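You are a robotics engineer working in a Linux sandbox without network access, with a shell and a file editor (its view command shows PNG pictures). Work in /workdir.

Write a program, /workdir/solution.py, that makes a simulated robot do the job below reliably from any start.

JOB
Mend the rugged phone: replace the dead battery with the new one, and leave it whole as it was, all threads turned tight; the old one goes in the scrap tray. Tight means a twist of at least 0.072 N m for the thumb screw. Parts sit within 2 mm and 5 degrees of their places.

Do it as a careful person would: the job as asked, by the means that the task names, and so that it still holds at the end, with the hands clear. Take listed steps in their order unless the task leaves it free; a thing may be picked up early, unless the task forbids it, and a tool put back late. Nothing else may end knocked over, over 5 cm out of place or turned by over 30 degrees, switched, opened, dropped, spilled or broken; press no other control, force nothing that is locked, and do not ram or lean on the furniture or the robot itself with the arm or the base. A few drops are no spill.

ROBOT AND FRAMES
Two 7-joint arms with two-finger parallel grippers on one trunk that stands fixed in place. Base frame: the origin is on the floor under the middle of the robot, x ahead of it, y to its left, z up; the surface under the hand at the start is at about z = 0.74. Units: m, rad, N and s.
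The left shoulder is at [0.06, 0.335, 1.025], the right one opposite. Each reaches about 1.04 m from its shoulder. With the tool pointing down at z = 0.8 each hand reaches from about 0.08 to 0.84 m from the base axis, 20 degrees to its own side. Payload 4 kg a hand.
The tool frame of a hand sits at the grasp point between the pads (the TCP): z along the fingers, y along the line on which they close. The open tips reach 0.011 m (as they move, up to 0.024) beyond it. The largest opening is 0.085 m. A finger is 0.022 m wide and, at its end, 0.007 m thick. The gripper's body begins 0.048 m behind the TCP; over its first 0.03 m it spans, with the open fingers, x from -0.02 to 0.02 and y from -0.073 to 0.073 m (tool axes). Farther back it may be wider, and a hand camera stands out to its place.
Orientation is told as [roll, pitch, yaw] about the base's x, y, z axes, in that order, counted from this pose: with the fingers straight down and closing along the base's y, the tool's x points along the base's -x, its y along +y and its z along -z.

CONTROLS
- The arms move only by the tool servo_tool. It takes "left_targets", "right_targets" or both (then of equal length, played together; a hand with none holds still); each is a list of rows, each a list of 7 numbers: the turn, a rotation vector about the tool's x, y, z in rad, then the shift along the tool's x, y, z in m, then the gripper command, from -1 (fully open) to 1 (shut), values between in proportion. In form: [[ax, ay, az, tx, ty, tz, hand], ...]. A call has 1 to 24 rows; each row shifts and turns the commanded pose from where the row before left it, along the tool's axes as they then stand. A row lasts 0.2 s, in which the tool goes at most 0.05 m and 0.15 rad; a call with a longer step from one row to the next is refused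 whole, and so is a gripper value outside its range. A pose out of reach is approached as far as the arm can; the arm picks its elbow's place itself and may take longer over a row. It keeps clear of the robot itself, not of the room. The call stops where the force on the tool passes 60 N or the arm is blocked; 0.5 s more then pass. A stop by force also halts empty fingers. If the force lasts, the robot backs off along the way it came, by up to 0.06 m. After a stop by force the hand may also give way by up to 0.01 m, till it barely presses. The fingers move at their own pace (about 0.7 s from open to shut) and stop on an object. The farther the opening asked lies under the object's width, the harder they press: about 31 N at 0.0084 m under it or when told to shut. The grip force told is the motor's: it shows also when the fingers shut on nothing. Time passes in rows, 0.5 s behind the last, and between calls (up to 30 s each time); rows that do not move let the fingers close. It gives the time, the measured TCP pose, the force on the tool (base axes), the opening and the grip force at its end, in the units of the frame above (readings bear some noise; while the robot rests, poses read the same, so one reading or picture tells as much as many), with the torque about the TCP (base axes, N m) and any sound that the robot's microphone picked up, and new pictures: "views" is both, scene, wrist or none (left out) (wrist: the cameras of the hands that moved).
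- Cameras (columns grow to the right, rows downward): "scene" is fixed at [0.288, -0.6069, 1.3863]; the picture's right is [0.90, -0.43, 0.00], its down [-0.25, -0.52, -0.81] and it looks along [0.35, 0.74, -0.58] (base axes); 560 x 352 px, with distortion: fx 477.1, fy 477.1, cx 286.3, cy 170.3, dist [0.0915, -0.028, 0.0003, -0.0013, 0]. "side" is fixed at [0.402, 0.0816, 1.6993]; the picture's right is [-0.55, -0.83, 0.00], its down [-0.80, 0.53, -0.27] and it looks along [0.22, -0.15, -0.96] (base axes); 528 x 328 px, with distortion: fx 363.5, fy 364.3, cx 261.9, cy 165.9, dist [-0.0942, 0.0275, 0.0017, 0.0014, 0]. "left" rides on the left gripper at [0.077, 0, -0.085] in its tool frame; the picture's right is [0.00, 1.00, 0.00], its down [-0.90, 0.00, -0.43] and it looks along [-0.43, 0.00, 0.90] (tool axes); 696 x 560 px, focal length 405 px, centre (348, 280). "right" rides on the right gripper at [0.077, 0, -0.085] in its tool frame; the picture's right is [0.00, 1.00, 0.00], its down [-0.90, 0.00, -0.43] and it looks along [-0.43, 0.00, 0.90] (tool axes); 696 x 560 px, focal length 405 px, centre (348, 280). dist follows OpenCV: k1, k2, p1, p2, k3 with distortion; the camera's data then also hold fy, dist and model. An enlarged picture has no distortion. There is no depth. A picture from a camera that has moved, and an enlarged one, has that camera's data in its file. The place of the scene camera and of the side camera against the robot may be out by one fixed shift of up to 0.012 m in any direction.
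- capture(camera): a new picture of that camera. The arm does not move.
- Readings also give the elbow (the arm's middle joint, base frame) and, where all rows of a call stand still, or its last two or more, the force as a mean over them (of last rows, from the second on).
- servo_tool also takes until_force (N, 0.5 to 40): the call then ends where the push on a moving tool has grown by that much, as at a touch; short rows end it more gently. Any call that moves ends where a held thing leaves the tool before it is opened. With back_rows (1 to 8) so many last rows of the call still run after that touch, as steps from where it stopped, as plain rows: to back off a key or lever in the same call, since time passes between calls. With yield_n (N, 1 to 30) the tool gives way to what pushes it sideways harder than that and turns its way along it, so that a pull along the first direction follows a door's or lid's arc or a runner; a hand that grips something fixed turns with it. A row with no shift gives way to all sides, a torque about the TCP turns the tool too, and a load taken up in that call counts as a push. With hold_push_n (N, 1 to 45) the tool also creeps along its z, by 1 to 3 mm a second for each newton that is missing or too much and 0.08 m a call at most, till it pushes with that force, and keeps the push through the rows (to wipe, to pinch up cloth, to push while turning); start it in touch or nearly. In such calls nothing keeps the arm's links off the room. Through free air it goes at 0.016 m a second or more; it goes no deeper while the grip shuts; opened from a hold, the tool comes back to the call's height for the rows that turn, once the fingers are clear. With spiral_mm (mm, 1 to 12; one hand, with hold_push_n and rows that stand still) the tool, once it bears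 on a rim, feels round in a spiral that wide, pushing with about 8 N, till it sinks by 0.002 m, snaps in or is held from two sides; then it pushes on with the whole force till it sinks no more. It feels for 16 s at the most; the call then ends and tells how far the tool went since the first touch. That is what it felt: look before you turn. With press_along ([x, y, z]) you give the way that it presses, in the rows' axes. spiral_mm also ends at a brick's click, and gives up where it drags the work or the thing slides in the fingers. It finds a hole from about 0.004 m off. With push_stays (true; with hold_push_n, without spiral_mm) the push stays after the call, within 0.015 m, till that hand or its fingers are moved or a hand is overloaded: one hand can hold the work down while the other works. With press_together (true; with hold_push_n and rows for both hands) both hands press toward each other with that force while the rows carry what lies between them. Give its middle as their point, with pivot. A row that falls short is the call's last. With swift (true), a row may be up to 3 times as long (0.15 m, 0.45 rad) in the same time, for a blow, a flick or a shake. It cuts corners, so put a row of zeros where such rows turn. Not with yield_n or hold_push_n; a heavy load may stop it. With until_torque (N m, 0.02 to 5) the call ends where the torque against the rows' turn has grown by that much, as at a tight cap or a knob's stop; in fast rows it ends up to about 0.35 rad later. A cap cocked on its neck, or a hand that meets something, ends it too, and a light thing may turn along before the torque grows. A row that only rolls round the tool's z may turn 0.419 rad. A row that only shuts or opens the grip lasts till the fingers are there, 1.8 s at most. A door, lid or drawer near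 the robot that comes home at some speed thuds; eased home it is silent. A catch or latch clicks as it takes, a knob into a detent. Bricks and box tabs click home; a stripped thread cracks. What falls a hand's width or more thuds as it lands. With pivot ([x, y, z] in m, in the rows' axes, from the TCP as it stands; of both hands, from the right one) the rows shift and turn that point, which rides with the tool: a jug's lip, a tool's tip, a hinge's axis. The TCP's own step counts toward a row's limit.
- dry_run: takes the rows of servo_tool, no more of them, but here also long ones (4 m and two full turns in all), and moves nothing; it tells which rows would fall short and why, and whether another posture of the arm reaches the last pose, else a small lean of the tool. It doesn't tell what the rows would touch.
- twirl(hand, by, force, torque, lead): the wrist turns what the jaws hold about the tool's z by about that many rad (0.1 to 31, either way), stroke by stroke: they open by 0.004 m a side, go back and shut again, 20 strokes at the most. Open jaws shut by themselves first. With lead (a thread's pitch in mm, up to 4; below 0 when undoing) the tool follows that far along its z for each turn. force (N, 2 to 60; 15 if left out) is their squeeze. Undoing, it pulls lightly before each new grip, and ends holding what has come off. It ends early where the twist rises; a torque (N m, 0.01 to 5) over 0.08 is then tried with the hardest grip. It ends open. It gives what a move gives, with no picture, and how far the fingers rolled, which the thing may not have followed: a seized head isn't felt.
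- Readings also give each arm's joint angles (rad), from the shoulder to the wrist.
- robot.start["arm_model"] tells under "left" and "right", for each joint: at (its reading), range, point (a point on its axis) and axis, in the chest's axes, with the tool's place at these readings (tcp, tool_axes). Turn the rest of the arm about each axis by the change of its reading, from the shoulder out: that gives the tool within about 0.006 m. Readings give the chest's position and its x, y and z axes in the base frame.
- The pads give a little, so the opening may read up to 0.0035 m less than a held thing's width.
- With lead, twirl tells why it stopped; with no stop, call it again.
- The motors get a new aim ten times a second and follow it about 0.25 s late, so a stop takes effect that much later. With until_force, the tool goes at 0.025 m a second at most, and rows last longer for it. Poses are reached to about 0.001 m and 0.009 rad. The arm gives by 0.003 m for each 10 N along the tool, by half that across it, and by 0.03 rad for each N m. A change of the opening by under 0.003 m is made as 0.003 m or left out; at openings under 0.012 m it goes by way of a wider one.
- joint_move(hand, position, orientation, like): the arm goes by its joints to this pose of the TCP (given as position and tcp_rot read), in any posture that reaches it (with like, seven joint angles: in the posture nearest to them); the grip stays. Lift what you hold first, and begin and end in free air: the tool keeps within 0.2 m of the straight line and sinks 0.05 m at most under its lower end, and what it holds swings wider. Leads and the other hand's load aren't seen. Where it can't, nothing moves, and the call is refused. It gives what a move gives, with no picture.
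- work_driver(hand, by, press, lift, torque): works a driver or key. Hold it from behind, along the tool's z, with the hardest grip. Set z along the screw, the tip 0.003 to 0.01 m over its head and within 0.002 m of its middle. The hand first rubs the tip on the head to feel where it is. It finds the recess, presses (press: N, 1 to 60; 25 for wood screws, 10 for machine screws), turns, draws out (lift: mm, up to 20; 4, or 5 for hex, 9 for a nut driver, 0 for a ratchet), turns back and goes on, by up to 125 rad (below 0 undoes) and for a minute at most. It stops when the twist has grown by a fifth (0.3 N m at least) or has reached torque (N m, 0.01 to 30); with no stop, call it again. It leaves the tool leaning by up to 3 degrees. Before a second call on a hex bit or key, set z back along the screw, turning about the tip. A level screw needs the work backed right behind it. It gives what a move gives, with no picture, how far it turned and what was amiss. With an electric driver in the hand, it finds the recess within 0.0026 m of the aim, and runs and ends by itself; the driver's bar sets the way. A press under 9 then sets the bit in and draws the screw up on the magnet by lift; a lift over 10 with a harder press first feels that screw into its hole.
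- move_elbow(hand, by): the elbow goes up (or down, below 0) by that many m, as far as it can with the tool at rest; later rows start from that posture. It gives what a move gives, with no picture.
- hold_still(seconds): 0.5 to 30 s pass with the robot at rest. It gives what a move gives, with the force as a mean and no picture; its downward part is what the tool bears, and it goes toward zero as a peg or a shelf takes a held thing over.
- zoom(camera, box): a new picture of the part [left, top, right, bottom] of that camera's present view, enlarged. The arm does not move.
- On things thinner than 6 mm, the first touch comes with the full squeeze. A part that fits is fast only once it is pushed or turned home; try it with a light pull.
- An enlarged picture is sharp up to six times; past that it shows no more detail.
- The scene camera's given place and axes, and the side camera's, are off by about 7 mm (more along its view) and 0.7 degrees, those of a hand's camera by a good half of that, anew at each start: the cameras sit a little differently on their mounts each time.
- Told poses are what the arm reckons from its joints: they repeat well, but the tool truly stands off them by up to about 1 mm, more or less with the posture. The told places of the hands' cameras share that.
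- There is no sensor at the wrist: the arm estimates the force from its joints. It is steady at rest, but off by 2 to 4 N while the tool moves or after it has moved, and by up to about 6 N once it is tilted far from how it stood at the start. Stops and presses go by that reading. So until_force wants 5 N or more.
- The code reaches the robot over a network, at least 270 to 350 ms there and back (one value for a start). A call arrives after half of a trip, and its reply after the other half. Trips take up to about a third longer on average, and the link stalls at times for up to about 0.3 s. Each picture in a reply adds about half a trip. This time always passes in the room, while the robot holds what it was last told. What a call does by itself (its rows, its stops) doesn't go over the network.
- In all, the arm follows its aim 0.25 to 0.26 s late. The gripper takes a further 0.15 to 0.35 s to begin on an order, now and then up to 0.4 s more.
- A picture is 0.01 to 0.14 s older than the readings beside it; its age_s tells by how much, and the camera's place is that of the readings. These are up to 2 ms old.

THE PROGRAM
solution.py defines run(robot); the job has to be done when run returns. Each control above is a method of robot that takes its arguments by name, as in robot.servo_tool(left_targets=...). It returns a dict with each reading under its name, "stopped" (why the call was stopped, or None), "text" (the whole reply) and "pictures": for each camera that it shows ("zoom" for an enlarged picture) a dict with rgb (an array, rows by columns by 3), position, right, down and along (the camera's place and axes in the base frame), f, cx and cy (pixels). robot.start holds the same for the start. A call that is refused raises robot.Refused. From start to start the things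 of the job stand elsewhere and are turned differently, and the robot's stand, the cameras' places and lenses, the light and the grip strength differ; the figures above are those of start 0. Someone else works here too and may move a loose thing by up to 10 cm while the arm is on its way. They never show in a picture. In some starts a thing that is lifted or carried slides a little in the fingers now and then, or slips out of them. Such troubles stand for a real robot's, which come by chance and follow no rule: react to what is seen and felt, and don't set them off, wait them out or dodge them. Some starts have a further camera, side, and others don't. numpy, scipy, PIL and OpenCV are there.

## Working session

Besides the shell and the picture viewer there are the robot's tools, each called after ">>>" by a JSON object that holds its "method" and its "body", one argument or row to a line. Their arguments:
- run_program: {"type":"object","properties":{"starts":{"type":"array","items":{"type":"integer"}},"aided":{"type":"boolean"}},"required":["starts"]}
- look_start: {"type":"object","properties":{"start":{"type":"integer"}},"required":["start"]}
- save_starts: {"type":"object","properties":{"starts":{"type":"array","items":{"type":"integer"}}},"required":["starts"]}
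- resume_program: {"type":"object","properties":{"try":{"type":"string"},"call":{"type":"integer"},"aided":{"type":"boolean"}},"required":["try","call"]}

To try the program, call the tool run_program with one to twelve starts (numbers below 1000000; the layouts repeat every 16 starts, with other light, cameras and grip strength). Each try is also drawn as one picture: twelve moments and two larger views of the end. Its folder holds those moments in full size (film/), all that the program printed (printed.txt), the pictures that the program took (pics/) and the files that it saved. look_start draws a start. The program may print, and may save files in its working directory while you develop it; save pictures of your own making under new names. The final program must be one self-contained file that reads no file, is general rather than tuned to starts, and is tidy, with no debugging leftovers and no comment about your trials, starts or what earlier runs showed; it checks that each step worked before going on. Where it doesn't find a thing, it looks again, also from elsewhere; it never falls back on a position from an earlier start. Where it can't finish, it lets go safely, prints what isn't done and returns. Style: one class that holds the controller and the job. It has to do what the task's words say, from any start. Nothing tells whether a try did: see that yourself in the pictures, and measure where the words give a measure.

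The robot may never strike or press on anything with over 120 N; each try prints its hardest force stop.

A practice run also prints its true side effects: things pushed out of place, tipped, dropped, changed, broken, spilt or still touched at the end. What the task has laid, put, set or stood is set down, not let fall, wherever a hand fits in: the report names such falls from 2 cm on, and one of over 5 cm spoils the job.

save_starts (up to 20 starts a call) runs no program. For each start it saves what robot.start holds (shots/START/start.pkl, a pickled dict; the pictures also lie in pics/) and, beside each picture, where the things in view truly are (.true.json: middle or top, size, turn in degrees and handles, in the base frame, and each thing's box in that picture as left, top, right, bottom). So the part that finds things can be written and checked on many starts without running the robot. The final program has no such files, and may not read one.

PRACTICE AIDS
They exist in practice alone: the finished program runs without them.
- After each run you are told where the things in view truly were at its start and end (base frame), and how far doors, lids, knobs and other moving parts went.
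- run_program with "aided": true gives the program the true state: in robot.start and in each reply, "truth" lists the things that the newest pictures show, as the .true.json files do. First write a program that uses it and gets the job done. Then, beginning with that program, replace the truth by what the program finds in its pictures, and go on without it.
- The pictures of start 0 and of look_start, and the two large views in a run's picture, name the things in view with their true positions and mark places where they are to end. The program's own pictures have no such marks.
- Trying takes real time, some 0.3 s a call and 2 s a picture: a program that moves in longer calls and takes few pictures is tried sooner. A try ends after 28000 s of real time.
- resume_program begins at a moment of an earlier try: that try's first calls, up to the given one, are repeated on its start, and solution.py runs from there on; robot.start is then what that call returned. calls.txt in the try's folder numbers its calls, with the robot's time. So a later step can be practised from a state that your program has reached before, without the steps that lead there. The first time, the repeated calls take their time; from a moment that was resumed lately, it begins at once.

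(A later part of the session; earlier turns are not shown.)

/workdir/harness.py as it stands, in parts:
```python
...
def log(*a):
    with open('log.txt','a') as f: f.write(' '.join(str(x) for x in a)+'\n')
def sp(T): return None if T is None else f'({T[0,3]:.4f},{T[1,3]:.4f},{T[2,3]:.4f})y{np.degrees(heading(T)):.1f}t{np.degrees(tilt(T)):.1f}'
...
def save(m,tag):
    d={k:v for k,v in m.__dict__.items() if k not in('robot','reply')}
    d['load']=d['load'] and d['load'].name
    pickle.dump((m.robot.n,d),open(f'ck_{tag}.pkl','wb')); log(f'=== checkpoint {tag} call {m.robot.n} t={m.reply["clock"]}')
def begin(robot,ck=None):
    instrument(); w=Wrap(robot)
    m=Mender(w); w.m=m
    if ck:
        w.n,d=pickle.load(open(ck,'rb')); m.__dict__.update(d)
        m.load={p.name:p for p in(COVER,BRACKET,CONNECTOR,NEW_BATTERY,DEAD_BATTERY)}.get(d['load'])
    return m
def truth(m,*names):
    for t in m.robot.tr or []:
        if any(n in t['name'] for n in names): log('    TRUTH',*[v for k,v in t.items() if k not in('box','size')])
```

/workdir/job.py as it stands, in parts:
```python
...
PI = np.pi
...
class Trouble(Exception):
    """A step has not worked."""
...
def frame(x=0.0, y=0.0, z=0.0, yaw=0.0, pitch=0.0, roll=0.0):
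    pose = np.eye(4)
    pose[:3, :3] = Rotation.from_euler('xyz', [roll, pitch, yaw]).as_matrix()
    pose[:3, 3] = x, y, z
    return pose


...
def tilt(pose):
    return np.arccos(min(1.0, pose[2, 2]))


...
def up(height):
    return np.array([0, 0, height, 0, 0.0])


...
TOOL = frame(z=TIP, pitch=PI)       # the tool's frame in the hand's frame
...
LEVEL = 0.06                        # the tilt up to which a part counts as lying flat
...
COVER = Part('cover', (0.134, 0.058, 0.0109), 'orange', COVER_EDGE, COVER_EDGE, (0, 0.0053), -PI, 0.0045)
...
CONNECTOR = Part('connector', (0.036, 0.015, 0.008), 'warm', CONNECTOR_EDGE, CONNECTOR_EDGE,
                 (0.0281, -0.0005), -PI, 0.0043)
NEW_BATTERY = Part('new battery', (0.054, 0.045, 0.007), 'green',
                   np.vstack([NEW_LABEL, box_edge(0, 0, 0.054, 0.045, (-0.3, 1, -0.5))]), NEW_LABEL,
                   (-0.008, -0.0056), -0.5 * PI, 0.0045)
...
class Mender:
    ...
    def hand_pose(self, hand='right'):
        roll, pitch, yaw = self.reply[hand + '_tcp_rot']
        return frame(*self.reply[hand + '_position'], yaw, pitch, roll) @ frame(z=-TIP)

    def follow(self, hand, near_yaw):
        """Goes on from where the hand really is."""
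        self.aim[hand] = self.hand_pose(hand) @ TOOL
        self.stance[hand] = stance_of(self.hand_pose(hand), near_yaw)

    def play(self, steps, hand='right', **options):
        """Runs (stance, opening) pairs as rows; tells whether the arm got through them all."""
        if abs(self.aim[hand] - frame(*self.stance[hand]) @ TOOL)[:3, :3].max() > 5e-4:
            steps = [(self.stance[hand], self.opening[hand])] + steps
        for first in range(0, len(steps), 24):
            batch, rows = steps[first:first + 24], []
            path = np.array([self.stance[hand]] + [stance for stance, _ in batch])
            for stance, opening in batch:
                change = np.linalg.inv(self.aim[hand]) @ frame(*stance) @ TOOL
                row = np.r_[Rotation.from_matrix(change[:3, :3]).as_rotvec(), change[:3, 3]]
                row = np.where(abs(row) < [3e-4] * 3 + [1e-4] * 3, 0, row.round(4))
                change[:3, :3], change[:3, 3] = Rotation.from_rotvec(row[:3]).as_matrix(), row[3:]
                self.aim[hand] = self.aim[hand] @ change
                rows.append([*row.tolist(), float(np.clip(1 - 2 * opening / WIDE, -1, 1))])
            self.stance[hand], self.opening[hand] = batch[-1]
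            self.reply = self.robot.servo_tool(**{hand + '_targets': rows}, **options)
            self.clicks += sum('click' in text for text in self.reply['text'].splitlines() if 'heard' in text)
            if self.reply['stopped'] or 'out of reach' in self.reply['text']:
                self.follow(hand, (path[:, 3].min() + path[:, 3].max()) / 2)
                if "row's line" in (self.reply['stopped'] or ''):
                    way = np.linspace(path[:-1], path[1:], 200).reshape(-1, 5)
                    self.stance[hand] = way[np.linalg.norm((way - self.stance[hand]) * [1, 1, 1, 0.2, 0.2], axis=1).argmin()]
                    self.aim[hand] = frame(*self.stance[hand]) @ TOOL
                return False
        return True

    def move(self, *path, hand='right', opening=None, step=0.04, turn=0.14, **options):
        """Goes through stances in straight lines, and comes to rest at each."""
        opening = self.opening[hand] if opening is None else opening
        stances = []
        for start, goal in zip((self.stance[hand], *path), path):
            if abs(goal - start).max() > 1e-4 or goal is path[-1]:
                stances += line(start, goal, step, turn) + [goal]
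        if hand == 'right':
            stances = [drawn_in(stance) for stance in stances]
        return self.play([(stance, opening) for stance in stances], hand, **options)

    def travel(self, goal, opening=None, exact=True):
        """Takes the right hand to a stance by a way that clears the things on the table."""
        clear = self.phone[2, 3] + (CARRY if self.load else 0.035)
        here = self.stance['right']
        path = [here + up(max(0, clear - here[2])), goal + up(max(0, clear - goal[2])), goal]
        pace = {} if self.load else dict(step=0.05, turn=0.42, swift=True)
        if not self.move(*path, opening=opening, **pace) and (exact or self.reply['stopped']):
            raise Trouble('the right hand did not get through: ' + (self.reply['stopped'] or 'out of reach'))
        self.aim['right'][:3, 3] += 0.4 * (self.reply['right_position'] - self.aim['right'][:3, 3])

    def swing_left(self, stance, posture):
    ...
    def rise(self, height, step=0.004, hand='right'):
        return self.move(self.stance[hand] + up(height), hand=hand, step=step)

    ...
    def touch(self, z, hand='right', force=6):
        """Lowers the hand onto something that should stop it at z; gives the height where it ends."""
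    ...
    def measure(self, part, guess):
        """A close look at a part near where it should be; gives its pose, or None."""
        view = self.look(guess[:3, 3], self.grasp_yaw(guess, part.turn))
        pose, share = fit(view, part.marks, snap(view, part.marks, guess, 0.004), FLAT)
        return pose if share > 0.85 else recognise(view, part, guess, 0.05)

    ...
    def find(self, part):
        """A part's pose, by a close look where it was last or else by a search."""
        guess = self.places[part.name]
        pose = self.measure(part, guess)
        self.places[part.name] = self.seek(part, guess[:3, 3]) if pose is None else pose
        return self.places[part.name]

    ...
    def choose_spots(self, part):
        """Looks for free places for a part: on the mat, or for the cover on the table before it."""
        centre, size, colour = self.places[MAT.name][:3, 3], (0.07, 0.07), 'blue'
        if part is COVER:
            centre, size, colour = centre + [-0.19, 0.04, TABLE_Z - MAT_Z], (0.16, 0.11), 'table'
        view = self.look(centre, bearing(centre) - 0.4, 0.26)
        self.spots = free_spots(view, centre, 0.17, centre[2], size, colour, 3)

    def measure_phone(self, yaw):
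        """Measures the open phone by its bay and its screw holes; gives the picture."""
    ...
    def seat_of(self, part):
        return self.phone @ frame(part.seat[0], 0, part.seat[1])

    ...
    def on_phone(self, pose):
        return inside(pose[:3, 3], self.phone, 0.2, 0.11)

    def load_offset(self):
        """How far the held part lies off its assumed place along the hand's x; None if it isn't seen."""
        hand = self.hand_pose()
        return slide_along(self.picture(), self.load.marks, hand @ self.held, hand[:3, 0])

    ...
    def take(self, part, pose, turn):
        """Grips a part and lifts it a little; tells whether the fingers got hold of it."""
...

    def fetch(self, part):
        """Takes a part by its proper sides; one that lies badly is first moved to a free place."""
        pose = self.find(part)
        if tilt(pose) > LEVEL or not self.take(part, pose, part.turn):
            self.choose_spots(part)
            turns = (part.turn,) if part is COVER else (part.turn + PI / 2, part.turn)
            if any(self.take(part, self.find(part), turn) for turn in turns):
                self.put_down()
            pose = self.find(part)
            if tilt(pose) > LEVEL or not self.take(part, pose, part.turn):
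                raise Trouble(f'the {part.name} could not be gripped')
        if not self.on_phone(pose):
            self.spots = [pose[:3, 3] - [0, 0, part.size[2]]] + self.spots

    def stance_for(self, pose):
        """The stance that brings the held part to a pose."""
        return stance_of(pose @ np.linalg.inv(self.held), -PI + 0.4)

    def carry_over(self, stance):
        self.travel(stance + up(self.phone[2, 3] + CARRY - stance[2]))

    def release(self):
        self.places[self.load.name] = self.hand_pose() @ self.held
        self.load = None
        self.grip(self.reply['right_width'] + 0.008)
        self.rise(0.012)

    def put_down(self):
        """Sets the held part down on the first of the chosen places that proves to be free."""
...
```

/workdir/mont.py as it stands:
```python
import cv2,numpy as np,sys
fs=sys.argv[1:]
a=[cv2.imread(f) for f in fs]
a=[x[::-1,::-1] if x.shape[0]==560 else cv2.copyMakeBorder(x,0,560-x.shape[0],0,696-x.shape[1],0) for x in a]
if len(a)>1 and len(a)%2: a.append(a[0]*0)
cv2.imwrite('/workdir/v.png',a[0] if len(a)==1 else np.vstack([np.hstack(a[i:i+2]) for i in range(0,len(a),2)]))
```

View /workdir/v.png

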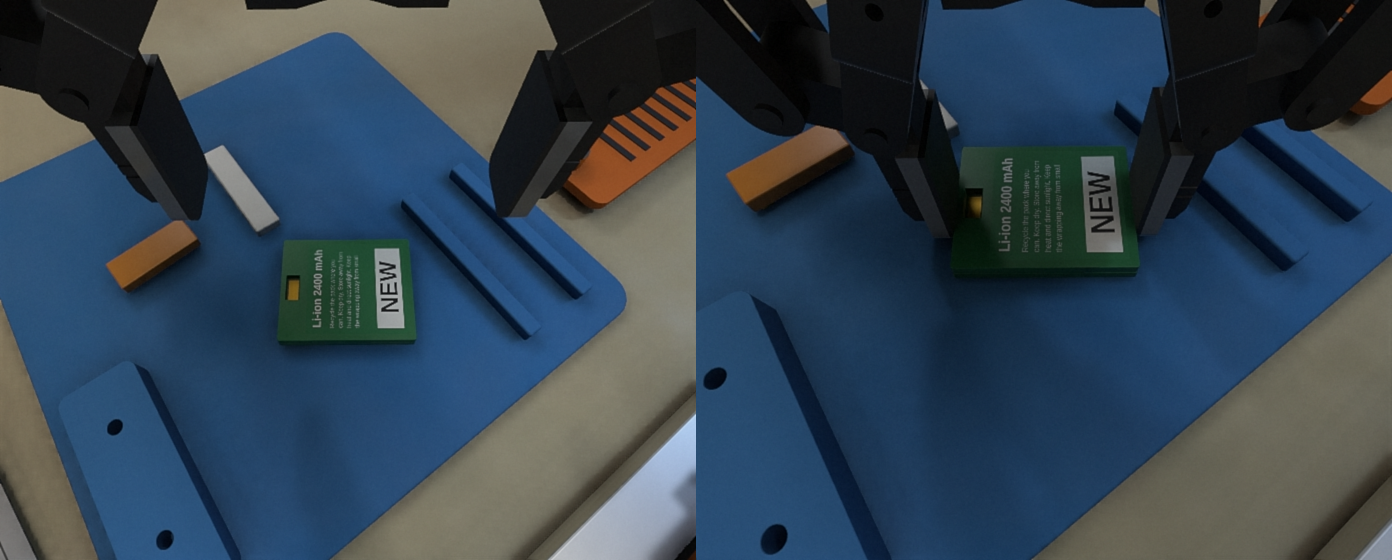

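```bash
cd /workdir; python - <<'E'
s=open('job.py').read()
s=s.replace("""                    self.aim[hand] = frame(*self.stance[hand]) @ TOOL
                return False
""","""                    self.aim[hand] = frame(*self.stance[hand]) @ TOOL
                if self.load and 'left the tool' in (self.reply['stopped'] or ''):
                    self.lose_load()
                return False
""")
s=s.replace("""    def release(self):
""","""    def lose_load(self):
        part, self.load = self.load, None
        self.places[part.name] = frame(*self.hand_pose()[:2, 3], np.nan)
        raise Trouble(f'the {part.name} slipped out of the fingers')

    def release(self):
""")
s=s.replace("""        guess = self.places[part.name]
        pose = self.measure(part, guess)
""","""        guess = self.places[part.name]
        pose = None if np.isnan(guess[2, 3]) else self.measure(part, guess)
""")
old=s[s.index("    def fetch(self, part):"):s.index("    def stance_for")]
new='''    def fetch(self, part):
        """Takes a part by its proper sides; one that lies badly is first moved to a free place."""
        pose = self.find(part)
        for _ in range(3):
            if tilt(pose) < LEVEL and self.take(part, pose, part.turn):
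                if not self.on_phone(pose):
                    self.spots = [pose[:3, 3] - [0, 0, part.size[2]]] + self.spots
                return
            before, pose = pose, self.find(part) if tilt(pose) < LEVEL else pose
            if np.linalg.norm(pose[:2, 3] - before[:2, 3]) < 0.003:
                self.choose_spots(part)
                turns = (part.turn,) if part is COVER else (part.turn + PI / 2, part.turn)
                if any(self.take(part, self.find(part), turn) for turn in turns):
                    self.put_down()
                pose = self.find(part)
        raise Trouble(f'the {part.name} could not be gripped')

'''
s=s.replace(old,new)
open('job.py','w').write(s)
E
cat > solution.py <<'E'
import sys; sys.path.insert(0,'/workdir')
from harness import *
def probe(m,part,offs,force=6):
    seat=m.seat_of(part)
    for o in offs:
        st=m.stance_for(seat@frame(o[0]/1e3,o[1]/1e3))
        hov=st+up(-part.seat[1]+part.size[2]+0.002) if part is not COVER else st+up(0.008)
        m.move(hov,step=0.004)
        a=np.linalg.inv(seat)@m.hand_pose()@m.held
        z=m.touch(st[2],force=force)
        b=np.linalg.inv(seat)@m.hand_pose()@m.held
        print(part.name,o,'hover',(a[:2,3]*1e3).round(1),'end',(b[:3,3]*1e3).round(1),m.reply['right_wrist_force'],m.clicks)
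        m.move(m.stance['right']+up(hov[2]-m.stance['right'][2]),step=0.004)
def run(robot):
    m=begin(robot,'/workdir/runs/029_start1/ck_scrap.pkl')
    m.measure_phone(-PI/2); log(sp(m.phone))
    m.places[NEW_BATTERY.name]=frame(0.627,-0.194,0.7512,-0.61)
    for k in range(4):
        try:
            m.fetch(NEW_BATTERY)
            m.carry_over(m.stance_for(m.seat_of(NEW_BATTERY))); m.load_offset(); break
        except Trouble as t: print(t)
    save(m,'newbat')
    probe(m,NEW_BATTERY,[(0,0),(0.6,0),(1.2,0),(2,0),(-0.6,0),(-1.2,0),(-2,0),(0,0.6),(0,1.2),(0,2),(0,-0.6),(0,-1.2),(0,-2),(0,0)]); m.load_offset()
    save(m,'probed')
E
```

```text
(no output)
```

>>> {"method": "resume_program", "body": {
  "try": "runs/029_start1",
  "call": 165,
  "aided": true
}}

```text
start 1: the program ran to its end; ended at 570 s after 68 calls; force stops 0; side effects: none; picture: runs/030_start1/film.png
truly, at the start (base frame, m): new battery middle [0.627, -0.194, 0.747], turned -125.0 degrees; back cover middle [0.619, -0.02, 0.769], turned -90.0 degrees; thumb screw middle [0.56, -0.02, 0.775], turned -90.0 degrees; thumb screw middle [0.678, -0.02, 0.775], turned -90.0 degrees; fix scrap top [0.618, 0.17, 0.744], turned -90.0 degrees; scrap tray middle [0.618, 0.17, 0.755], turned -90.0 degrees; rugged phone middle [0.628, -0.02, 0.762], turned -90.0 degrees; leaflet middle [0.846, -0.051, 0.873], turned -84.0 degrees
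truly, at the end (base frame, m): new battery middle [0.612, -0.02, 0.76], turned -90.0 degrees; back cover middle [0.445, -0.188, 0.745], turned -90.0 degrees; battery connector middle [0.685, -0.254, 0.748], turned -85.0 degrees; battery bracket middle [0.638, -0.266, 0.747], turned -90.0 degrees; thumb screw middle [0.386, -0.187, 0.751], turned -23.0 degrees; thumb screw middle [0.504, -0.187, 0.751], turned -18.0 degrees; dead battery middle [0.624, 0.173, 0.747], turned -138.0 degrees; fix scrap top [0.618, 0.17, 0.744], turned -90.0 degrees; rugged phone middle [0.628, -0.02, 0.762], turned -90.0 degrees; scrap tray middle [0.618, 0.17, 0.755], turned -90.0 degrees; leaflet middle [0.846, -0.051, 0.873], turned -84.0 degrees
new battery (0, 0) hover [0.5 0.8] end [ 0.6  0.6 13. ] [0.5, -1.7, 1.2] 0
new battery (0.6, 0) hover [0.2 0.3] end [ 0.7  1.1 13.2] [-0.7, -1.1, 0.0] 0
new battery (1.2, 0) hover [ 1.6 -0.1] end [1.9 0.3 4.5] [-0.8, -0.5, 0.4] 0
new battery (2, 0) hover [1.2 0.1] end [3.1 0.3 4.4] [-1.7, -1.0, 1.1] 0
new battery (-0.6, 0) hover [-0.3  0.6] end [0.1 0.4 0.1] [0.0, -1.3, 1.7] 0
new battery (-1.2, 0) hover [-1.  -0.2] end [-0.7  0.6  6.2] [0.5, -2.0, 2.7] 0
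new battery (-2, 0) hover [-2.2  0.3] end [-1.9  0.5  6.3] [-1.0, -1.3, 2.3] 0
new battery (0, 0.6) hover [0.1 1.4] end [0.4 1.2 6.4] [-0.5, -0.5, 1.6] 0
new battery (0, 1.2) hover [0.2 0.9] end [-0.1  1.1  6.4] [-2.0, -0.5, 2.2] 0
new battery (0, 2) hover [0.5 1.8] end [0.2 2.5 6.4] [-0.4, -0.5, 0.7] 0
new battery (0, -0.6) hover [ 0.5 -0.7] end [ 0.5 -0.2  6.2] [-2.0, -1.2, 0.7] 0
new battery (0, -1.2) hover [ 0.1 -0.1] end [ 0.3 -0.6  6.2] [0.7, -2.1, 1.2] 0
new battery (0, -2) hover [ 0.6 -1.5] end [ 0.6 -1.7  6.4] [-0.3, -1.1, 0.2] 0
new battery (0, 0) hover [0.5 0.3] end [0.5 0.6 6.4] [0.2, -2.1, 1.2] 0
```

```bash
cd /workdir; cat runs/030_start1/log.txt | cut -c1-210 | sed -n 1,70p; ls runs/030_start1/pics | tail -4;  python mont.py $(ls runs/030_start1/pics/*right.png | tail -2)
```

```text
  >measure_phone(-1.5708)
      [166] r8  t=449.9 p=[0.6192, -0.0263, 0.8338] e=[-0.4 -0.2 -0.9] r=[-0.004, 0.007, -1.575] F=[1.3, -2.1, 1.9] Tz=0.03 w=0.0851 g=0.0   
      [167] capture
    measure_phone(-1.5708) = view
(0.6196,-0.0209,0.7697)y0.2t0.0
  >fetch(new battery)
  >find(new battery)
  >measure(new battery, (0.6270,-0.1940,0.7512)y-35.0t0.0)
      [168] r7  t=452.9 p=[0.6231, -0.1981, 0.8149] e=[-0.8  0.3 -1.3] r=[-0.005, 0.002, -2.184] F=[0.0, 0.0, 0.7] Tz=0.06 w=0.0851 g=0.1   
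      [169] capture
    measure(new battery, (0.6270,-0.1940,0.7512)y-35.0t0.0) = (0.6274,-0.1938,0.7512)y-35.1t0.0
    find(new battery) = (0.6274,-0.1938,0.7512)y-35.1t0.0
  >take(new battery, (0.6274,-0.1938,0.7512)y-35.1t0.0, -1.5708)
      [170] r7  t=455.8 p=[0.627, -0.1941, 0.7754] e=[-0.4 -0.3 -0.7] r=[-0.005, 0.002, -2.184] F=[1.0, 0.3, -1.3] Tz=0.08 w=0.0632 g=0.1   
      [171] r13 {'until_force': 6} t=458.8 p=[0.6271, -0.1934, 0.7623] e=[-0.2  0.4  9.2] r=[-0.005, 0.002, -2.184] F=[-1.4, -0.2, 0.9] Tz=0.19 w=0.0632 g=0.0  row 11 (right hand): FORCE; the commanded pose now
    touch(0.7381) = 0.7383
      [172] r4  t=460.5 p=[0.628, -0.193, 0.7669] e=[0.6 0.7 0.1] r=[-0.005, 0.004, -2.182] F=[0.3, -0.3, 0.0] Tz=0.04 w=0.0632 g=0.0   
      [173] r1  t=462.1 p=[0.6279, -0.1931, 0.7667] e=[ 0.5  0.6 -0.1] r=[-0.005, 0.002, -2.182] F=[0.4, -0.4, 0.0] Tz=0.03 w=0.0541 g=26.1   
  >load_offset()
      [174] capture
    load_offset() = 0.0004
      [175] r6  t=464.9 p=[0.6275, -0.1934, 0.7742] e=[ 0.1  0.3 -0.6] r=[-0.005, 0.004, -2.182] F=[0.5, -0.5, -2.2] Tz=-0.07 w=0.0541 g=25.8   
    take(new battery, (0.6274,-0.1938,0.7512)y-35.1t0.0, -1.5708) = True
      [176] r10  t=467.8 p=[0.6118, -0.0194, 0.8127] e=[0.2 0.3 0. ] r=[0.0, 0.005, -1.574] F=[-0.3, -0.9, -1.1] Tz=0.13 w=0.0541 g=25.7   
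  >load_offset()
      [177] capture
    load_offset() = -0.0001
=== checkpoint newbat call 177 t=467.8
      [178] r6  t=470.5 p=[0.6121, -0.019, 0.7941] e=[0.4 0.7 0.1] r=[0.0, 0.005, -1.574] F=[-0.5, -0.4, 1.3] Tz=0.11 w=0.0541 g=26.1   
      [179] r14 {'until_force': 6} t=472.4 p=[0.6122, -0.0193, 0.7923] e=[ 0.5  0.4 21.9] r=[-0.002, 0.01, -1.574] F=[0.1, -2.7, 1.1] Tz=0.01 w=0.0541 g=26.0  row 5 (right hand): FORCE; the commanded pose now l
      [180] r13 {'until_force': 6} t=474.3 p=[0.6123, -0.0192, 0.7924] e=[ 0.7  0.5 22. ] r=[-0.002, 0.007, -1.573] F=[0.5, -1.7, 1.2] Tz=0.03 w=0.0541 g=25.4  row 5 (right hand): FORCE; the commanded pose now 
    touch(0.7554) = 0.7684
      [181] r2  t=475.6 p=[0.6119, -0.0194, 0.7946] e=[0.3 0.3 0.6] r=[-0.002, 0.005, -1.572] F=[-0.2, -2.2, -0.3] Tz=-0.01 w=0.0541 g=26.0   
      [182] r2  t=477.0 p=[0.6119, -0.0195, 0.7942] e=[-0.3  0.2  0.2] r=[-0.002, 0.005, -1.572] F=[-0.2, -2.2, -0.2] Tz=-0.03 w=0.0541 g=26.4   
      [183] r14 {'until_force': 6} t=478.9 p=[0.6125, -0.0195, 0.7922] e=[ 0.3  0.2 21.8] r=[-0.004, 0.01, -1.571] F=[-0.4, -1.4, -0.6] Tz=0.04 w=0.0541 g=25.9  row 5 (right hand): FORCE; the commanded pose now
      [184] r13 {'until_force': 6} t=480.5 p=[0.6124, -0.0186, 0.7926] e=[ 0.2  1.1 22.2] r=[-0.005, 0.002, -1.569] F=[-0.7, -1.1, 0.0] Tz=0.03 w=0.0541 g=25.9  row 4 (right hand): FORCE; the commanded pose now
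    touch(0.7554) = 0.7686
      [185] r2  t=481.9 p=[0.6125, -0.0189, 0.7947] e=[0.3 0.8 0.7] r=[-0.003, 0.002, -1.569] F=[-1.4, -0.1, -1.1] Tz=-0.05 w=0.0541 g=26.2   
      [186] r2  t=483.2 p=[0.6133, -0.0198, 0.7941] e=[ 0.5 -0.1  0.1] r=[-0.003, 0.002, -1.569] F=[-1.4, -0.7, -0.6] Tz=-0.04 w=0.0541 g=26.1   
      [187] r14 {'until_force': 6} t=486.0 p=[0.6133, -0.0195, 0.784] e=[ 0.5  0.2 13.6] r=[-0.003, 0.002, -1.569] F=[-0.4, -0.2, 0.3] Tz=0.12 w=0.0541 g=25.8  row 10 (right hand): FORCE; the commanded pose now
      [188] r8 {'until_force': 6} t=487.8 p=[0.6135, -0.0194, 0.7839] e=[ 0.7  0.3 13.5] r=[0.004, 0.002, -1.569] F=[-0.8, -0.5, 0.4] Tz=0.1 w=0.0541 g=25.9  row 4 (right hand): FORCE; the commanded pose now li
    touch(0.7554) = 0.7599
      [189] r4  t=489.5 p=[0.6129, -0.0195, 0.7939] e=[ 0.1  0.2 -0.1] r=[0.004, 0.002, -1.569] F=[-0.4, -0.2, 0.4] Tz=-0.07 w=0.0541 g=25.6   
      [190] r2  t=490.7 p=[0.6128, -0.0196, 0.7935] e=[-0.8  0.1 -0.5] r=[0.002, 0.002, -1.569] F=[-0.3, -0.2, 0.3] Tz=-0.07 w=0.0541 g=25.7   
      [191] r14 {'until_force': 6} t=493.5 p=[0.6142, -0.0195, 0.7838] e=[ 0.6  0.2 13.4] r=[0.004, 0.002, -1.571] F=[0.8, -2.0, 1.1] Tz=0.03 w=0.0541 g=26.3  row 10 (right hand): FORCE; the commanded pose now 
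      [192] r8 {'until_force': 6} t=495.3 p=[0.6147, -0.0195, 0.7838] e=[ 1.1  0.2 13.4] r=[0.005, 0.007, -1.571] F=[-1.7, -1.0, 1.1] Tz=0.04 w=0.0541 g=25.9  row 4 (right hand): FORCE; the commanded pose now l
    touch(0.7554) = 0.7598
      [193] r4  t=497.0 p=[0.6137, -0.0197, 0.7934] e=[ 0.1  0.  -0.6] r=[0.002, 0.0, -1.571] F=[0.5, -0.1, -1.2] Tz=-0.08 w=0.0541 g=25.8   
      [194] r2  t=498.3 p=[0.6113, -0.0191, 0.7941] e=[0.3 0.6 0.1] r=[0.002, 0.0, -1.571] F=[0.2, -1.0, 0.2] Tz=-0.12 w=0.0541 g=26.1   
      [195] r14 {'until_force': 6} t=501.8 p=[0.6117, -0.0193, 0.7795] e=[0.7 0.4 9.1] r=[-0.001, 0.002, -1.571] F=[0.0, -1.3, 1.7] Tz=-0.01 w=0.0541 g=25.5  row 13 (right hand): FORCE; the commanded pose now l
    touch(0.7554) = 0.7555
      [196] r5  t=503.7 p=[0.6111, -0.0189, 0.7942] e=[0.1 0.8 0.2] r=[-0.001, 0.002, -1.569] F=[-0.9, -2.5, -2.1] Tz=-0.12 w=0.0541 g=25.7   
      [197] r2  t=505.0 p=[0.6106, -0.0199, 0.7942] e=[ 0.2 -0.2  0.2] r=[-0.001, 0.002, -1.569] F=[0.3, -1.7, -0.4] Tz=-0.13 w=0.0541 g=30.3   
      [198] r14 {'until_force': 6} t=507.8 p=[0.6104, -0.0188, 0.7853] e=[-0.   0.9 14.9] r=[0.0, 0.0, -1.569] F=[0.5, -1.1, 0.2] Tz=0.1 w=0.0472 g=0.0  row 9 (right hand): FORCE; the commanded pose now lies on
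      [199] r9 {'until_force': 6} t=509.4 p=[0.6109, -0.0191, 0.7856] e=[ 0.5  0.6 15.2] r=[-0.001, 0.0, -1.571] F=[0.5, -2.0, 2.7] Tz=0.03 w=0.0451 g=0.0  row 4 (right hand): FORCE; the commanded pose now lies
    touch(0.7554) = 0.7616
      [200] r4  t=511.2 p=[0.6108, -0.0191, 0.7942] e=[0.4 0.6 0.2] r=[-0.001, 0.0, -1.571] F=[0.0, -2.0, -2.3] Tz=-0.08 w=0.0451 g=0.1   
      [201] r2  t=512.5 p=[0.6094, -0.0194, 0.794] e=[-0.2  0.3 -0. ] r=[-0.001, 0.0, -1.569] F=[-2.0, 0.3, -0.9] Tz=-0.08 w=0.0451 g=0.1   
      [202] r14 {'until_force': 6} t=514.7 p=[0.6095, -0.0192, 0.7857] e=[-0.1  0.5 15.3] r=[-0.001, 0.0, -1.571] F=[0.8, -1.0, 3.0] Tz=0.04 w=0.0451 g=0.0  row 7 (right hand): FORCE; the commanded pose now lie
      [203] r9 {'until_force': 6} t=516.5 p=[0.6097, -0.0192, 0.7857] e=[ 0.1  0.5 15.3] r=[-0.001, 0.0, -1.571] F=[-1.0, -1.3, 2.3] Tz=-0.01 w=0.0451 g=0.1  row 4 (right hand): FORCE; the commanded pose now li
    touch(0.7554) = 0.7617
      [204] r4  t=518.2 p=[0.6099, -0.0196, 0.7937] e=[ 0.3  0.1 -0.3] r=[-0.001, 0.0, -1.571] F=[-1.3, -3.0, -0.7] Tz=-0.13 w=0.0451 g=0.2   
      [205] r2  t=519.4 p=[0.6117, -0.0183, 0.7932] e=[ 0.1  0.8 -0.8] r=[-0.001, 0.0, -1.571] F=[-0.9, -1.4, -0.9] Tz=-0.07 w=0.0451 g=0.1   
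      [206] r14 {'until_force': 6} t=522.1 p=[0.6118, -0.0185, 0.7858] e=[ 0.2  0.6 15.4] r=[-0.001, 0.0, -1.569] F=[0.1, -0.4, 0.9] Tz=0.03 w=0.0451 g=0.0  row 9 (right hand): FORCE; the commanded pose now lie
      [207] r9 {'until_force': 6} t=523.8 p=[0.612, -0.0185, 0.7858] e=[ 0.4  0.6 15.4] r=[-0.001, 0.0, -1.571] F=[-0.5, -0.5, 1.6] Tz=0.09 w=0.0451 g=0.2  row 4 (right hand): FORCE; the commanded pose now lies
    touch(0.7554) = 0.7618
      [208] r4  t=525.5 p=[0.612, -0.0187, 0.7941] e=[0.4 0.4 0.1] r=[-0.001, 0.0, -1.569] F=[-0.7, -0.3, -1.9] Tz=-0.19 w=0.0451 g=0.1   
      [209] r2  t=526.8 p=[0.6118, -0.0188, 0.7937] e=[ 0.2 -0.3 -0.3] r=[-0.001, 0.0, -1.569] F=[-0.7, -0.3, -1.9] Tz=-0.2 w=0.0451 g=0.0   
      [210] r14 {'until_force': 6} t=529.0 p=[0.6113, -0.0185, 0.7858] e=[-0.3  0.  15.4] r=[-0.001, 0.0, -1.569] F=[-1.4, -0.6, 2.5] Tz=0.05 w=0.0451 g=0.2  row 7 (right hand): FORCE; the commanded pose now li
      [211] r9 {'until_force': 6} t=530.8 p=[0.6115, -0.0186, 0.7858] e=[-0.1 -0.1 15.4] r=[-0.001, 0.0, -1.571] F=[-2.0, -0.5, 2.2] Tz=0.0 w=0.0451 g=0.0  row 4 (right hand): FORCE; the commanded pose now lies
221_right.json
221_right.png
280_right.json
280_right.png
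```

View /workdir/v.png

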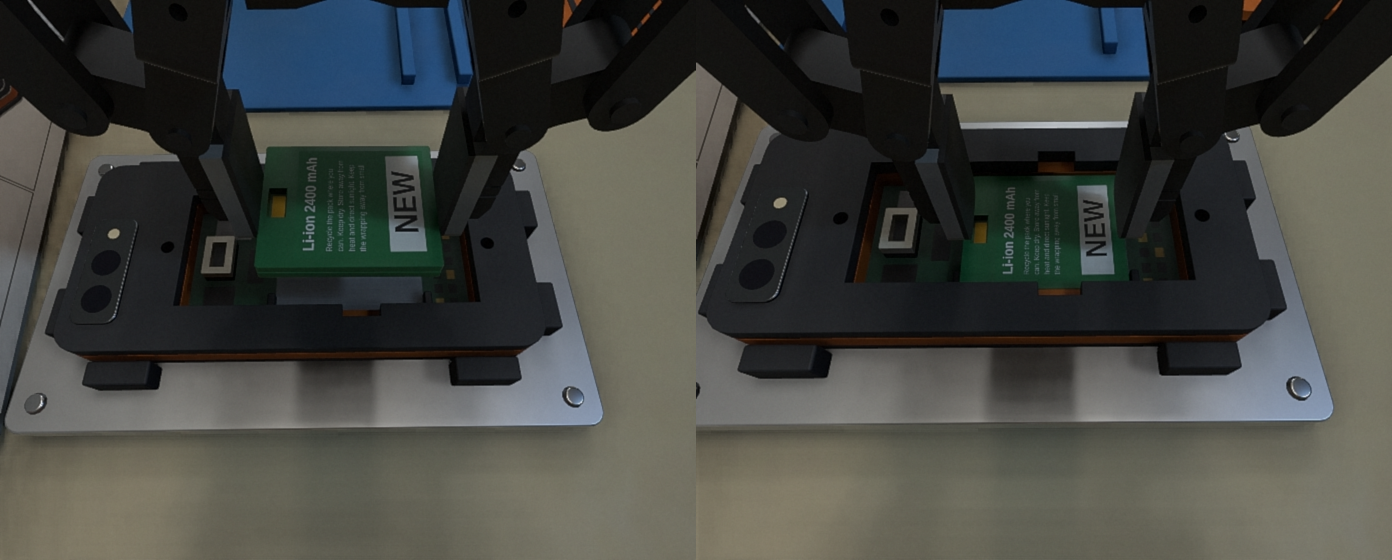

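```bash
cd /workdir; tail -3 runs/030_start1/log.txt | cut -c1-200; python - <<'E'
s=open('job.py').read()
old=s[s.index("            if self.reply['stopped'] or 'out of reach' in self.reply['text']:"):s.index("    def move(self")]
new='''            stopped = self.reply['stopped'] or ('out of reach' if 'out of reach' in self.reply['text'] else '')
            if stopped:
                self.follow(hand, (path[:, 3].min() + path[:, 3].max()) / 2)
            if "row's line" in stopped:
                way = np.linspace(path[:-1], path[1:], 200).reshape(-1, 5)
                self.stance[hand] = way[np.linalg.norm((way - self.stance[hand]) * [1, 1, 1, 0.2, 0.2], axis=1).argmin()]
                self.aim[hand] = frame(*self.stance[hand]) @ TOOL
            if self.load and ('left the tool' in stopped or self.reply['right_width'] < self.opening['right'] + 0.004):
                self.lose_load()
            if stopped:
                return False
        return True

    def trim(self, share):
        """Lets the next rows make up for a share of the right hand's level error."""
        self.aim['right'][:2, 3] += share * (self.reply['right_position'] - self.aim['right'][:3, 3])[:2]

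'''
s=s.replace(old,new)
s=s.replace("        self.aim['right'][:3, 3] += 0.4 * (self.reply['right_position'] - self.aim['right'][:3, 3])\n","        self.aim['right'][:3, 3] += 0.4 * (self.reply['right_position'] - self.aim['right'][:3, 3])\n")
open('job.py','w').write(s)
E
cat > solution.py <<'E'
import sys; sys.path.insert(0,'/workdir')
from harness import *
def rel(m,part): return (np.linalg.inv(m.seat_of(part))@m.hand_pose()@m.held)[:3,3]*1e3
def probe(m,part,offs,hover,force=5):
    seat=m.seat_of(part)
    for o in offs:
        st=m.stance_for(seat@frame(o[0]/1e3,o[1]/1e3))
        hov=st+up(hover)
        m.move(hov,step=0.004)
        a=rel(m,part)
        m.move(st+up(-0.006),step=0.0018,until_force=force)
        print(part.name,o,'hover',a[:2].round(1),'end',rel(m,part).round(1),m.reply['right_wrist_force'],m.clicks)
        m.aim['right'][:2,3]+=0.3*(m.reply['right_position']-m.aim['right'][:3,3])[:2]
        if m.clicks: return
        m.move(m.stance['right']+up(hov[2]-m.stance['right'][2]),step=0.004)
def get(m,part):
    for k in range(4):
        try:
            m.fetch(part)
            m.carry_over(m.stance_for(m.seat_of(part))); print('offset',m.load_offset()); break
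        except Trouble as t: print(t)
def run(robot):
    m=begin(robot,'/workdir/runs/030_start1/ck_probed.pkl')
    m.load=None; m.clicks=0
    m.rise(0.01)
    m.measure_phone(-PI); log(sp(m.phone)); m.measure(NEW_BATTERY,m.seat_of(NEW_BATTERY))
    get(m,CONNECTOR)
    save(m,'conn_over')
    probe(m,CONNECTOR,[(2.5,0),(1.7,0),(1,0),(-2.5,0),(-1.7,0),(-1,0),(0,2.5),(0,1.7),(0,1),(0,-2.5),(0,-1.7),(0,-1),(0,0)],0.008)
    print('offset',m.load_offset())
    st=m.stance_for(m.seat_of(CONNECTOR))
    for f in (8,14,20,28):
        m.move(st+up(-0.012),step=0.0012,until_force=f); print(f,rel(m,CONNECTOR).round(1),m.reply['right_wrist_force'],m.clicks); truth(m,'conn')
    m.release(); m.measure(CONNECTOR,m.seat_of(CONNECTOR)); truth(m,'conn','phone')
    save(m,'conn_in')
E
```

```text
  >load_offset()
      [233] capture
=== checkpoint probed call 233 t=568.9
```

>>> {"method": "resume_program", "body": {
  "try": "runs/030_start1",
  "call": 233,
  "aided": true
}}

```text
start 1: the program crashed; ended at 944 s after 154 calls; force stops 0; side effects: none; picture: runs/031_start1/film.png
truly, at the start (base frame, m): new battery middle [0.627, -0.194, 0.747], turned -125.0 degrees; back cover middle [0.619, -0.02, 0.769], turned -90.0 degrees; thumb screw middle [0.56, -0.02, 0.775], turned -90.0 degrees; thumb screw middle [0.678, -0.02, 0.775], turned -90.0 degrees; fix scrap top [0.618, 0.17, 0.744], turned -90.0 degrees; scrap tray middle [0.618, 0.17, 0.755], turned -90.0 degrees; rugged phone middle [0.628, -0.02, 0.762], turned -90.0 degrees; leaflet middle [0.846, -0.051, 0.873], turned -84.0 degrees
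truly, at the end (base frame, m): new battery middle [0.613, -0.1, 0.753], turned -124.0 degrees; back cover middle [0.445, -0.188, 0.745], turned -90.0 degrees; battery connector middle [0.685, -0.261, 0.751], turned -91.0 degrees; battery bracket middle [0.638, -0.266, 0.747], turned -90.0 degrees; thumb screw middle [0.386, -0.187, 0.751], turned -23.0 degrees; thumb screw middle [0.504, -0.187, 0.751], turned -18.0 degrees; dead battery middle [0.624, 0.173, 0.747], turned -138.0 degrees; fix scrap top [0.618, 0.17, 0.744], turned -90.0 degrees; rugged phone middle [0.629, -0.021, 0.762], turned -90.0 degrees; leaflet middle [0.846, -0.051, 0.873], turned -84.0 degrees; scrap tray middle [0.618, 0.17, 0.755], turned -90.0 degrees
the connector was not found
the connector was not found
the connector was not found
the connector was not found
connector (2.5, 0) hover [ 10.  -25.6] end [ 10.5 -25.4  -3.5] [-1.0, -1.6, -0.2] 0
connector (1.7, 0) hover [  9.  -17.5] end [  9.8 -17.4  -2.6] [0.0, -1.4, 1.6] 0
connector (1, 0) hover [  7.6 -12.1] end [  9.2 -11.9  -3.1] [1.7, -0.1, 1.3] 0
connector (-2.5, 0) hover [ 3.5 -8. ] end [ 4.7 -8.  -3.9] [0.0, -1.5, 2.5] 0
connector (-1.7, 0) hover [ 2.5 -6. ] end [ 3.2 -5.1 -3.3] [0.2, -1.0, 0.5] 0
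connector (-1, 0) hover [ 2.7 -3.3] end [ 4.1 -3.6 -4.2] [-0.4, -0.3, 2.0] 0
connector (0, 2.5) hover [ 2.5 -0.4] end [ 3.8  0.  -3.3] [-0.8, -0.2, 0.9] 0
connector (0, 1.7) hover [2.3 0.3] end [ 4.   0.2 -3.8] [-1.8, -1.3, 1.9] 0
connector (0, 1) hover [2.9 0.4] end [ 4.1  0.  -4. ] [-1.6, -1.6, 1.1] 0
connector (0, -2.5) hover [ 2.2 -3.8] end [ 3.6 -3.3 -4.2] [-0.4, -1.0, 2.8] 0
connector (0, -1.7) hover [ 2.9 -2. ] end [ 3.3 -2.3 -4.3] [-0.4, -1.2, 0.9] 0
connector (0, -1) hover [ 2.5 -1.1] end [ 3.  -1.2 -4.3] [-1.4, -0.5, 1.2] 0
connector (0, 0) hover [1.5 0.1] end [ 2.8 -0.2 -4.9] [-1.6, 0.4, 2.3] 0
Traceback (most recent call last):
  File "solution.py", line 30, in run
    print('offset',m.load_offset())
                   ~~~~~~~~~~~~~^^
  File "/workdir/harness.py", line 38, in g
    r=f(*a,**k)
  File "/workdir/job.py", line 576, in load_offset
    return slide_along(self.picture(), self.load.marks, hand @ self.held, hand[:3, 0])
                                       ^^^^^^^^^^^^^^^
AttributeError: 'NoneType' object has no attribute 'marks'
```

```bash
cd /workdir; grep -v "spot(\|match(" runs/031_start1/log.txt | cut -c1-230 | sed -n 1,60p; ls runs/031_start1/pics/*right.png | sed -n '14,30p'
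```

```text
      [234] r4  t=569.1 p=[0.6142, -0.0458, 0.8105] e=[  2.6 -26.1   6.5] r=[0.002, 0.002, -1.668] F=[-0.1, -0.7, -0.1] Tz=-0.02 w=0.0451 g=0.0   
  >measure_phone(-3.1416)
      [235] r9  t=572.4 p=[0.6169, -0.0468, 0.8407] e=[  2.7 -26.    6. ] r=[0.004, -0.007, 3.044] F=[0.7, -0.6, -0.1] Tz=-0.24 w=0.0851 g=0.0   
      [236] capture
    measure_phone(-3.1416) = view
(0.6192,-0.0203,0.7697)y0.2t0.0
  >measure(new battery, (0.6112,-0.0203,0.7641)y0.2t0.0)
      [237] r7  t=575.6 p=[0.6131, -0.0419, 0.8321] e=[  1.8 -16.2   3. ] r=[-0.007, 0.0, -1.665] F=[0.3, -1.1, -0.7] Tz=0.02 w=0.0851 g=0.1   
      [238] capture
    recognise(view, new battery, (0.6112,-0.0203,0.7641)y0.2t0.0, 0.0500) = (0.6119,-0.0996,0.7607)y-34.9t8.5 cpu0.8
    measure(new battery, (0.6112,-0.0203,0.7641)y0.2t0.0) = (0.6119,-0.0996,0.7607)y-34.9t8.5
  >fetch(connector)
  >find(connector)
  >measure(connector, (0.6850,-0.2541,0.7522)y5.7t0.0)
      [239] r8  t=579.7 p=[0.6586, -0.2693, 0.8193] e=[-21.  -14.7   2.1] r=[0.0, -0.003, -3.14] F=[0.0, -1.1, -1.4] Tz=0.01 w=0.0851 g=0.1   
      [240] capture
    measure(connector, (0.6850,-0.2541,0.7522)y5.7t0.0) = (0.6847,-0.2540,0.7522)y5.4t0.0
    find(connector) = (0.6847,-0.2540,0.7522)y5.4t0.0
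  >take(connector, (0.6847,-0.2540,0.7522)y5.4t0.0, -3.1416)
      [241] r6  t=582.5 p=[0.6721, -0.2642, 0.7832] e=[-12.6 -10.1   0.4] r=[0.0, -0.005, -3.14] F=[0.2, -1.1, -0.9] Tz=0.16 w=0.0237 g=0.0   
      [242] r14 {'until_force': 6} t=585.4 p=[0.6779, -0.2596, 0.7729] e=[-6.8 -5.6 14.1] r=[-0.004, -0.002, -3.136] F=[-0.3, -0.8, 0.6] Tz=-0.11 w=0.0237 g=0.1  row 9 (right hand): FORCE; the commanded pose now lies on the row's 
      [243] r8 {'until_force': 6} t=587.0 p=[0.6779, -0.2604, 0.772] e=[-6.8 -6.4 13.2] r=[-0.005, -0.002, 3.14] F=[-0.1, -1.8, 0.2] Tz=-0.15 w=0.0237 g=0.1  row 4 (right hand): FORCE; the commanded pose now lies on the row's line
      [244] r8 {'until_force': 6} t=589.2 p=[0.678, -0.2605, 0.768] e=[-6.7 -6.5  9.2] r=[0.002, -0.005, 3.14] F=[0.6, -0.4, 1.1] Tz=-0.08 w=0.0237 g=0.0  row 6 (right hand): FORCE; the commanded pose now lies on the row's line, a
    touch(0.7438) = 0.7440
      [245] r4  t=590.9 p=[0.6786, -0.2603, 0.7718] e=[-6.1 -6.3 -0.3] r=[0.004, -0.005, 3.14] F=[-0.4, -1.1, -0.5] Tz=-0.23 w=0.0237 g=0.0   
      [246] r1  t=592.5 p=[0.6785, -0.2603, 0.7717] e=[-6.2 -6.3 -0.4] r=[0.004, -0.005, 3.14] F=[-0.3, -1.2, -0.3] Tz=-0.24 w=0.0083 g=23.1   
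      [247] r1  t=594.2 p=[0.6785, -0.2603, 0.7717] e=[-6.2 -6.3 -0.4] r=[0.004, -0.005, 3.14] F=[-0.3, -1.2, -0.3] Tz=-0.23 w=0.0243 g=0.1   
      [248] r5  t=596.1 p=[0.6779, -0.2604, 0.7841] e=[-6.8 -6.4 -0. ] r=[0.004, -0.005, 3.14] F=[0.0, -0.3, -0.9] Tz=-0.24 w=0.0243 g=0.0   
    take(connector, (0.6847,-0.2540,0.7522)y5.4t0.0, -3.1416) = False
  >find(connector)
  >measure(connector, (0.6847,-0.2540,0.7522)y5.4t0.0)
      [249] r6  t=598.4 p=[0.6729, -0.261, 0.8167] e=[-6.4 -6.4 -0.5] r=[0.0, -0.005, 3.14] F=[0.4, 0.5, 1.0] Tz=-0.13 w=0.0851 g=0.1   
      [250] capture
    recognise(view, connector, (0.6847,-0.2540,0.7522)y5.4t0.0, 0.0500) = None cpu0.7
  >seek(connector, [ 0.6847 -0.254   0.7522])
  >free_phone()
      [251] r12  t=604.0 p=[0.6197, -0.2346, 0.9596] e=[-1.2  1.7  0.4] r=[-0.005, 0.002, -0.369] F=[-0.9, -0.3, -0.5] Tz=-0.05 w=0.0851 g=0.0   
      [252] capture
    recognise(view, connector, (0.6847,-0.2540,0.7522)y0.2t0.0, 0.2000) = (0.8361,-0.1935,0.8021)y4.3t5.2 cpu1.6
  >measure(connector, (0.8361,-0.1935,0.8021)y4.3t5.2)
      [253] r10  t=610.0 p=[0.7491, -0.2207, 0.8668] e=[  0.8 -11.6  -0.4] r=[-0.003, -0.005, 3.124] F=[-1.0, 0.4, -0.9] Tz=-0.05 w=0.0851 g=0.1   
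      [254] capture
    recognise(view, connector, (0.8361,-0.1935,0.8021)y4.3t5.2, 0.0500) = None cpu0.8
    recognise(view, connector, (0.6192,-0.0203,0.7737)y0.2t0.0, 0.1200) = None cpu1.0
      [255] r10  t=616.1 p=[0.5636, -0.3608, 0.9599] e=[-13.6  10.4   0.7] r=[-0.005, 0.005, -0.616] F=[0.1, -0.8, -1.6] Tz=-0.07 w=0.0851 g=0.0   
      [256] capture
    recognise(view, connector, (0.6347,-0.4040,0.7522)y0.2t0.0, 0.2000) = None cpu1.3
    recognise(view, connector, (0.6192,-0.0203,0.7737)y0.2t0.0, 0.1200) = None cpu0.5
      [257] r9  t=621.1 p=[0.5857, -0.0969, 0.9591] e=[17.2  6.  -0.1] r=[-0.002, 0.003, -0.115] F=[0.2, -1.6, 0.0] Tz=0.02 w=0.0851 g=0.1   
      [258] capture
    recognise(view, connector, (0.6347,-0.1040,0.7522)y0.2t0.0, 0.2000) = None cpu1.1
    recognise(view, connector, (0.6192,-0.0203,0.7737)y0.2t0.0, 0.1200) = (0.6361,0.0914,0.7805)y1.0t33.4 cpu0.8
  >measure(connector, (0.6361,0.0914,0.7805)y1.0t33.4)
      [259] r11  t=628.2 p=[0.6524, 0.0839, 0.8453] e=[28.3 -2.4 -0.2] r=[-0.002, -0.003, 3.061] F=[-0.5, 1.1, -0.6] Tz=0.01 w=0.0851 g=0.2   
      [260] capture
    recognise(view, connector, (0.6361,0.0914,0.7805)y1.0t33.4, 0.0500) = None cpu0.6
      [261] r12  t=634.4 p=[0.4047, -0.2623, 0.9603] e=[-17.3  20.5   1.1] r=[-0.002, 0.003, -0.422] F=[0.5, -0.4, -1.0] Tz=0.04 w=0.0851 g=0.0   
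      [262] capture
    recognise(view, connector, (0.4847,-0.3040,0.7522)y0.2t0.0, 0.2000) = None cpu1.0
    recognise(view, connector, (0.6192,-0.0203,0.7737)y0.2t0.0, 0.1200) = None cpu0.7
runs/031_start1/pics/320_right.png
runs/031_start1/pics/322_right.png
runs/031_start1/pics/324_right.png
runs/031_start1/pics/326_right.png
runs/031_start1/pics/328_right.png
runs/031_start1/pics/330_right.png
runs/031_start1/pics/332_right.png
runs/031_start1/pics/335_right.png
runs/031_start1/pics/337_right.png
runs/031_start1/pics/339_right.png
runs/031_start1/pics/341_right.png
runs/031_start1/pics/343_right.png
runs/031_start1/pics/345_right.png
runs/031_start1/pics/347_right.png
runs/031_start1/pics/350_right.png
runs/031_start1/pics/352_right.png
runs/031_start1/pics/354_right.png
```

View /workdir/runs/031_start1/film.png

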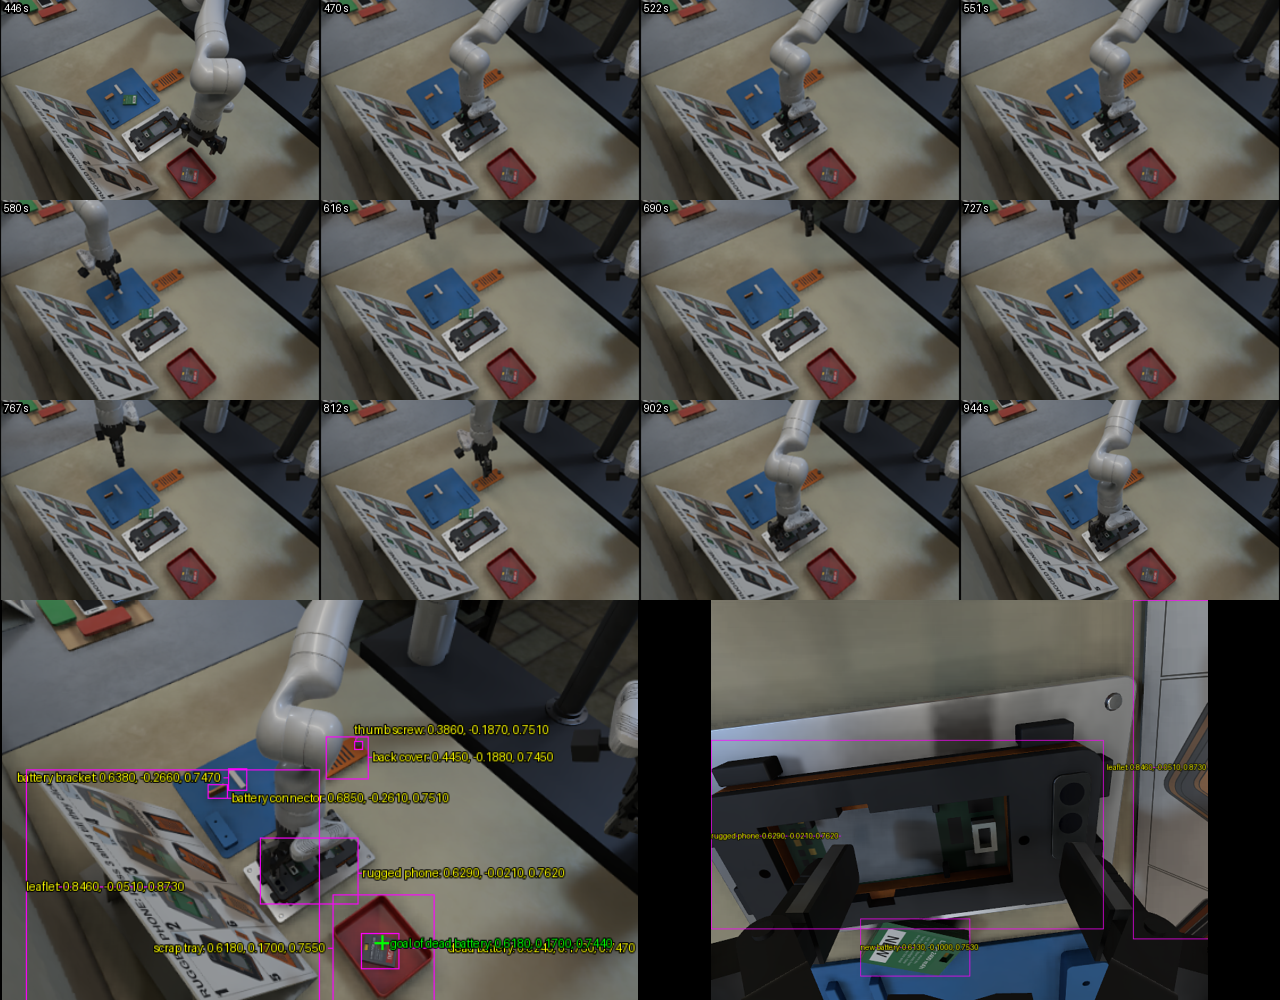

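```bash
cd /workdir; python mont.py runs/031_start1/pics/322_right.png runs/031_start1/pics/324_right.png runs/031_start1/pics/326_right.png runs/031_start1/pics/$(ls runs/031_start1/pics | grep right.png | sed -n 13p); ls runs/031_start1/pics | grep right.png | sed -n 8,16p
```

```text
307_right.png
309_right.png
311_right.png
313_right.png
315_right.png
317_right.png
320_right.png
322_right.png
324_right.png
```

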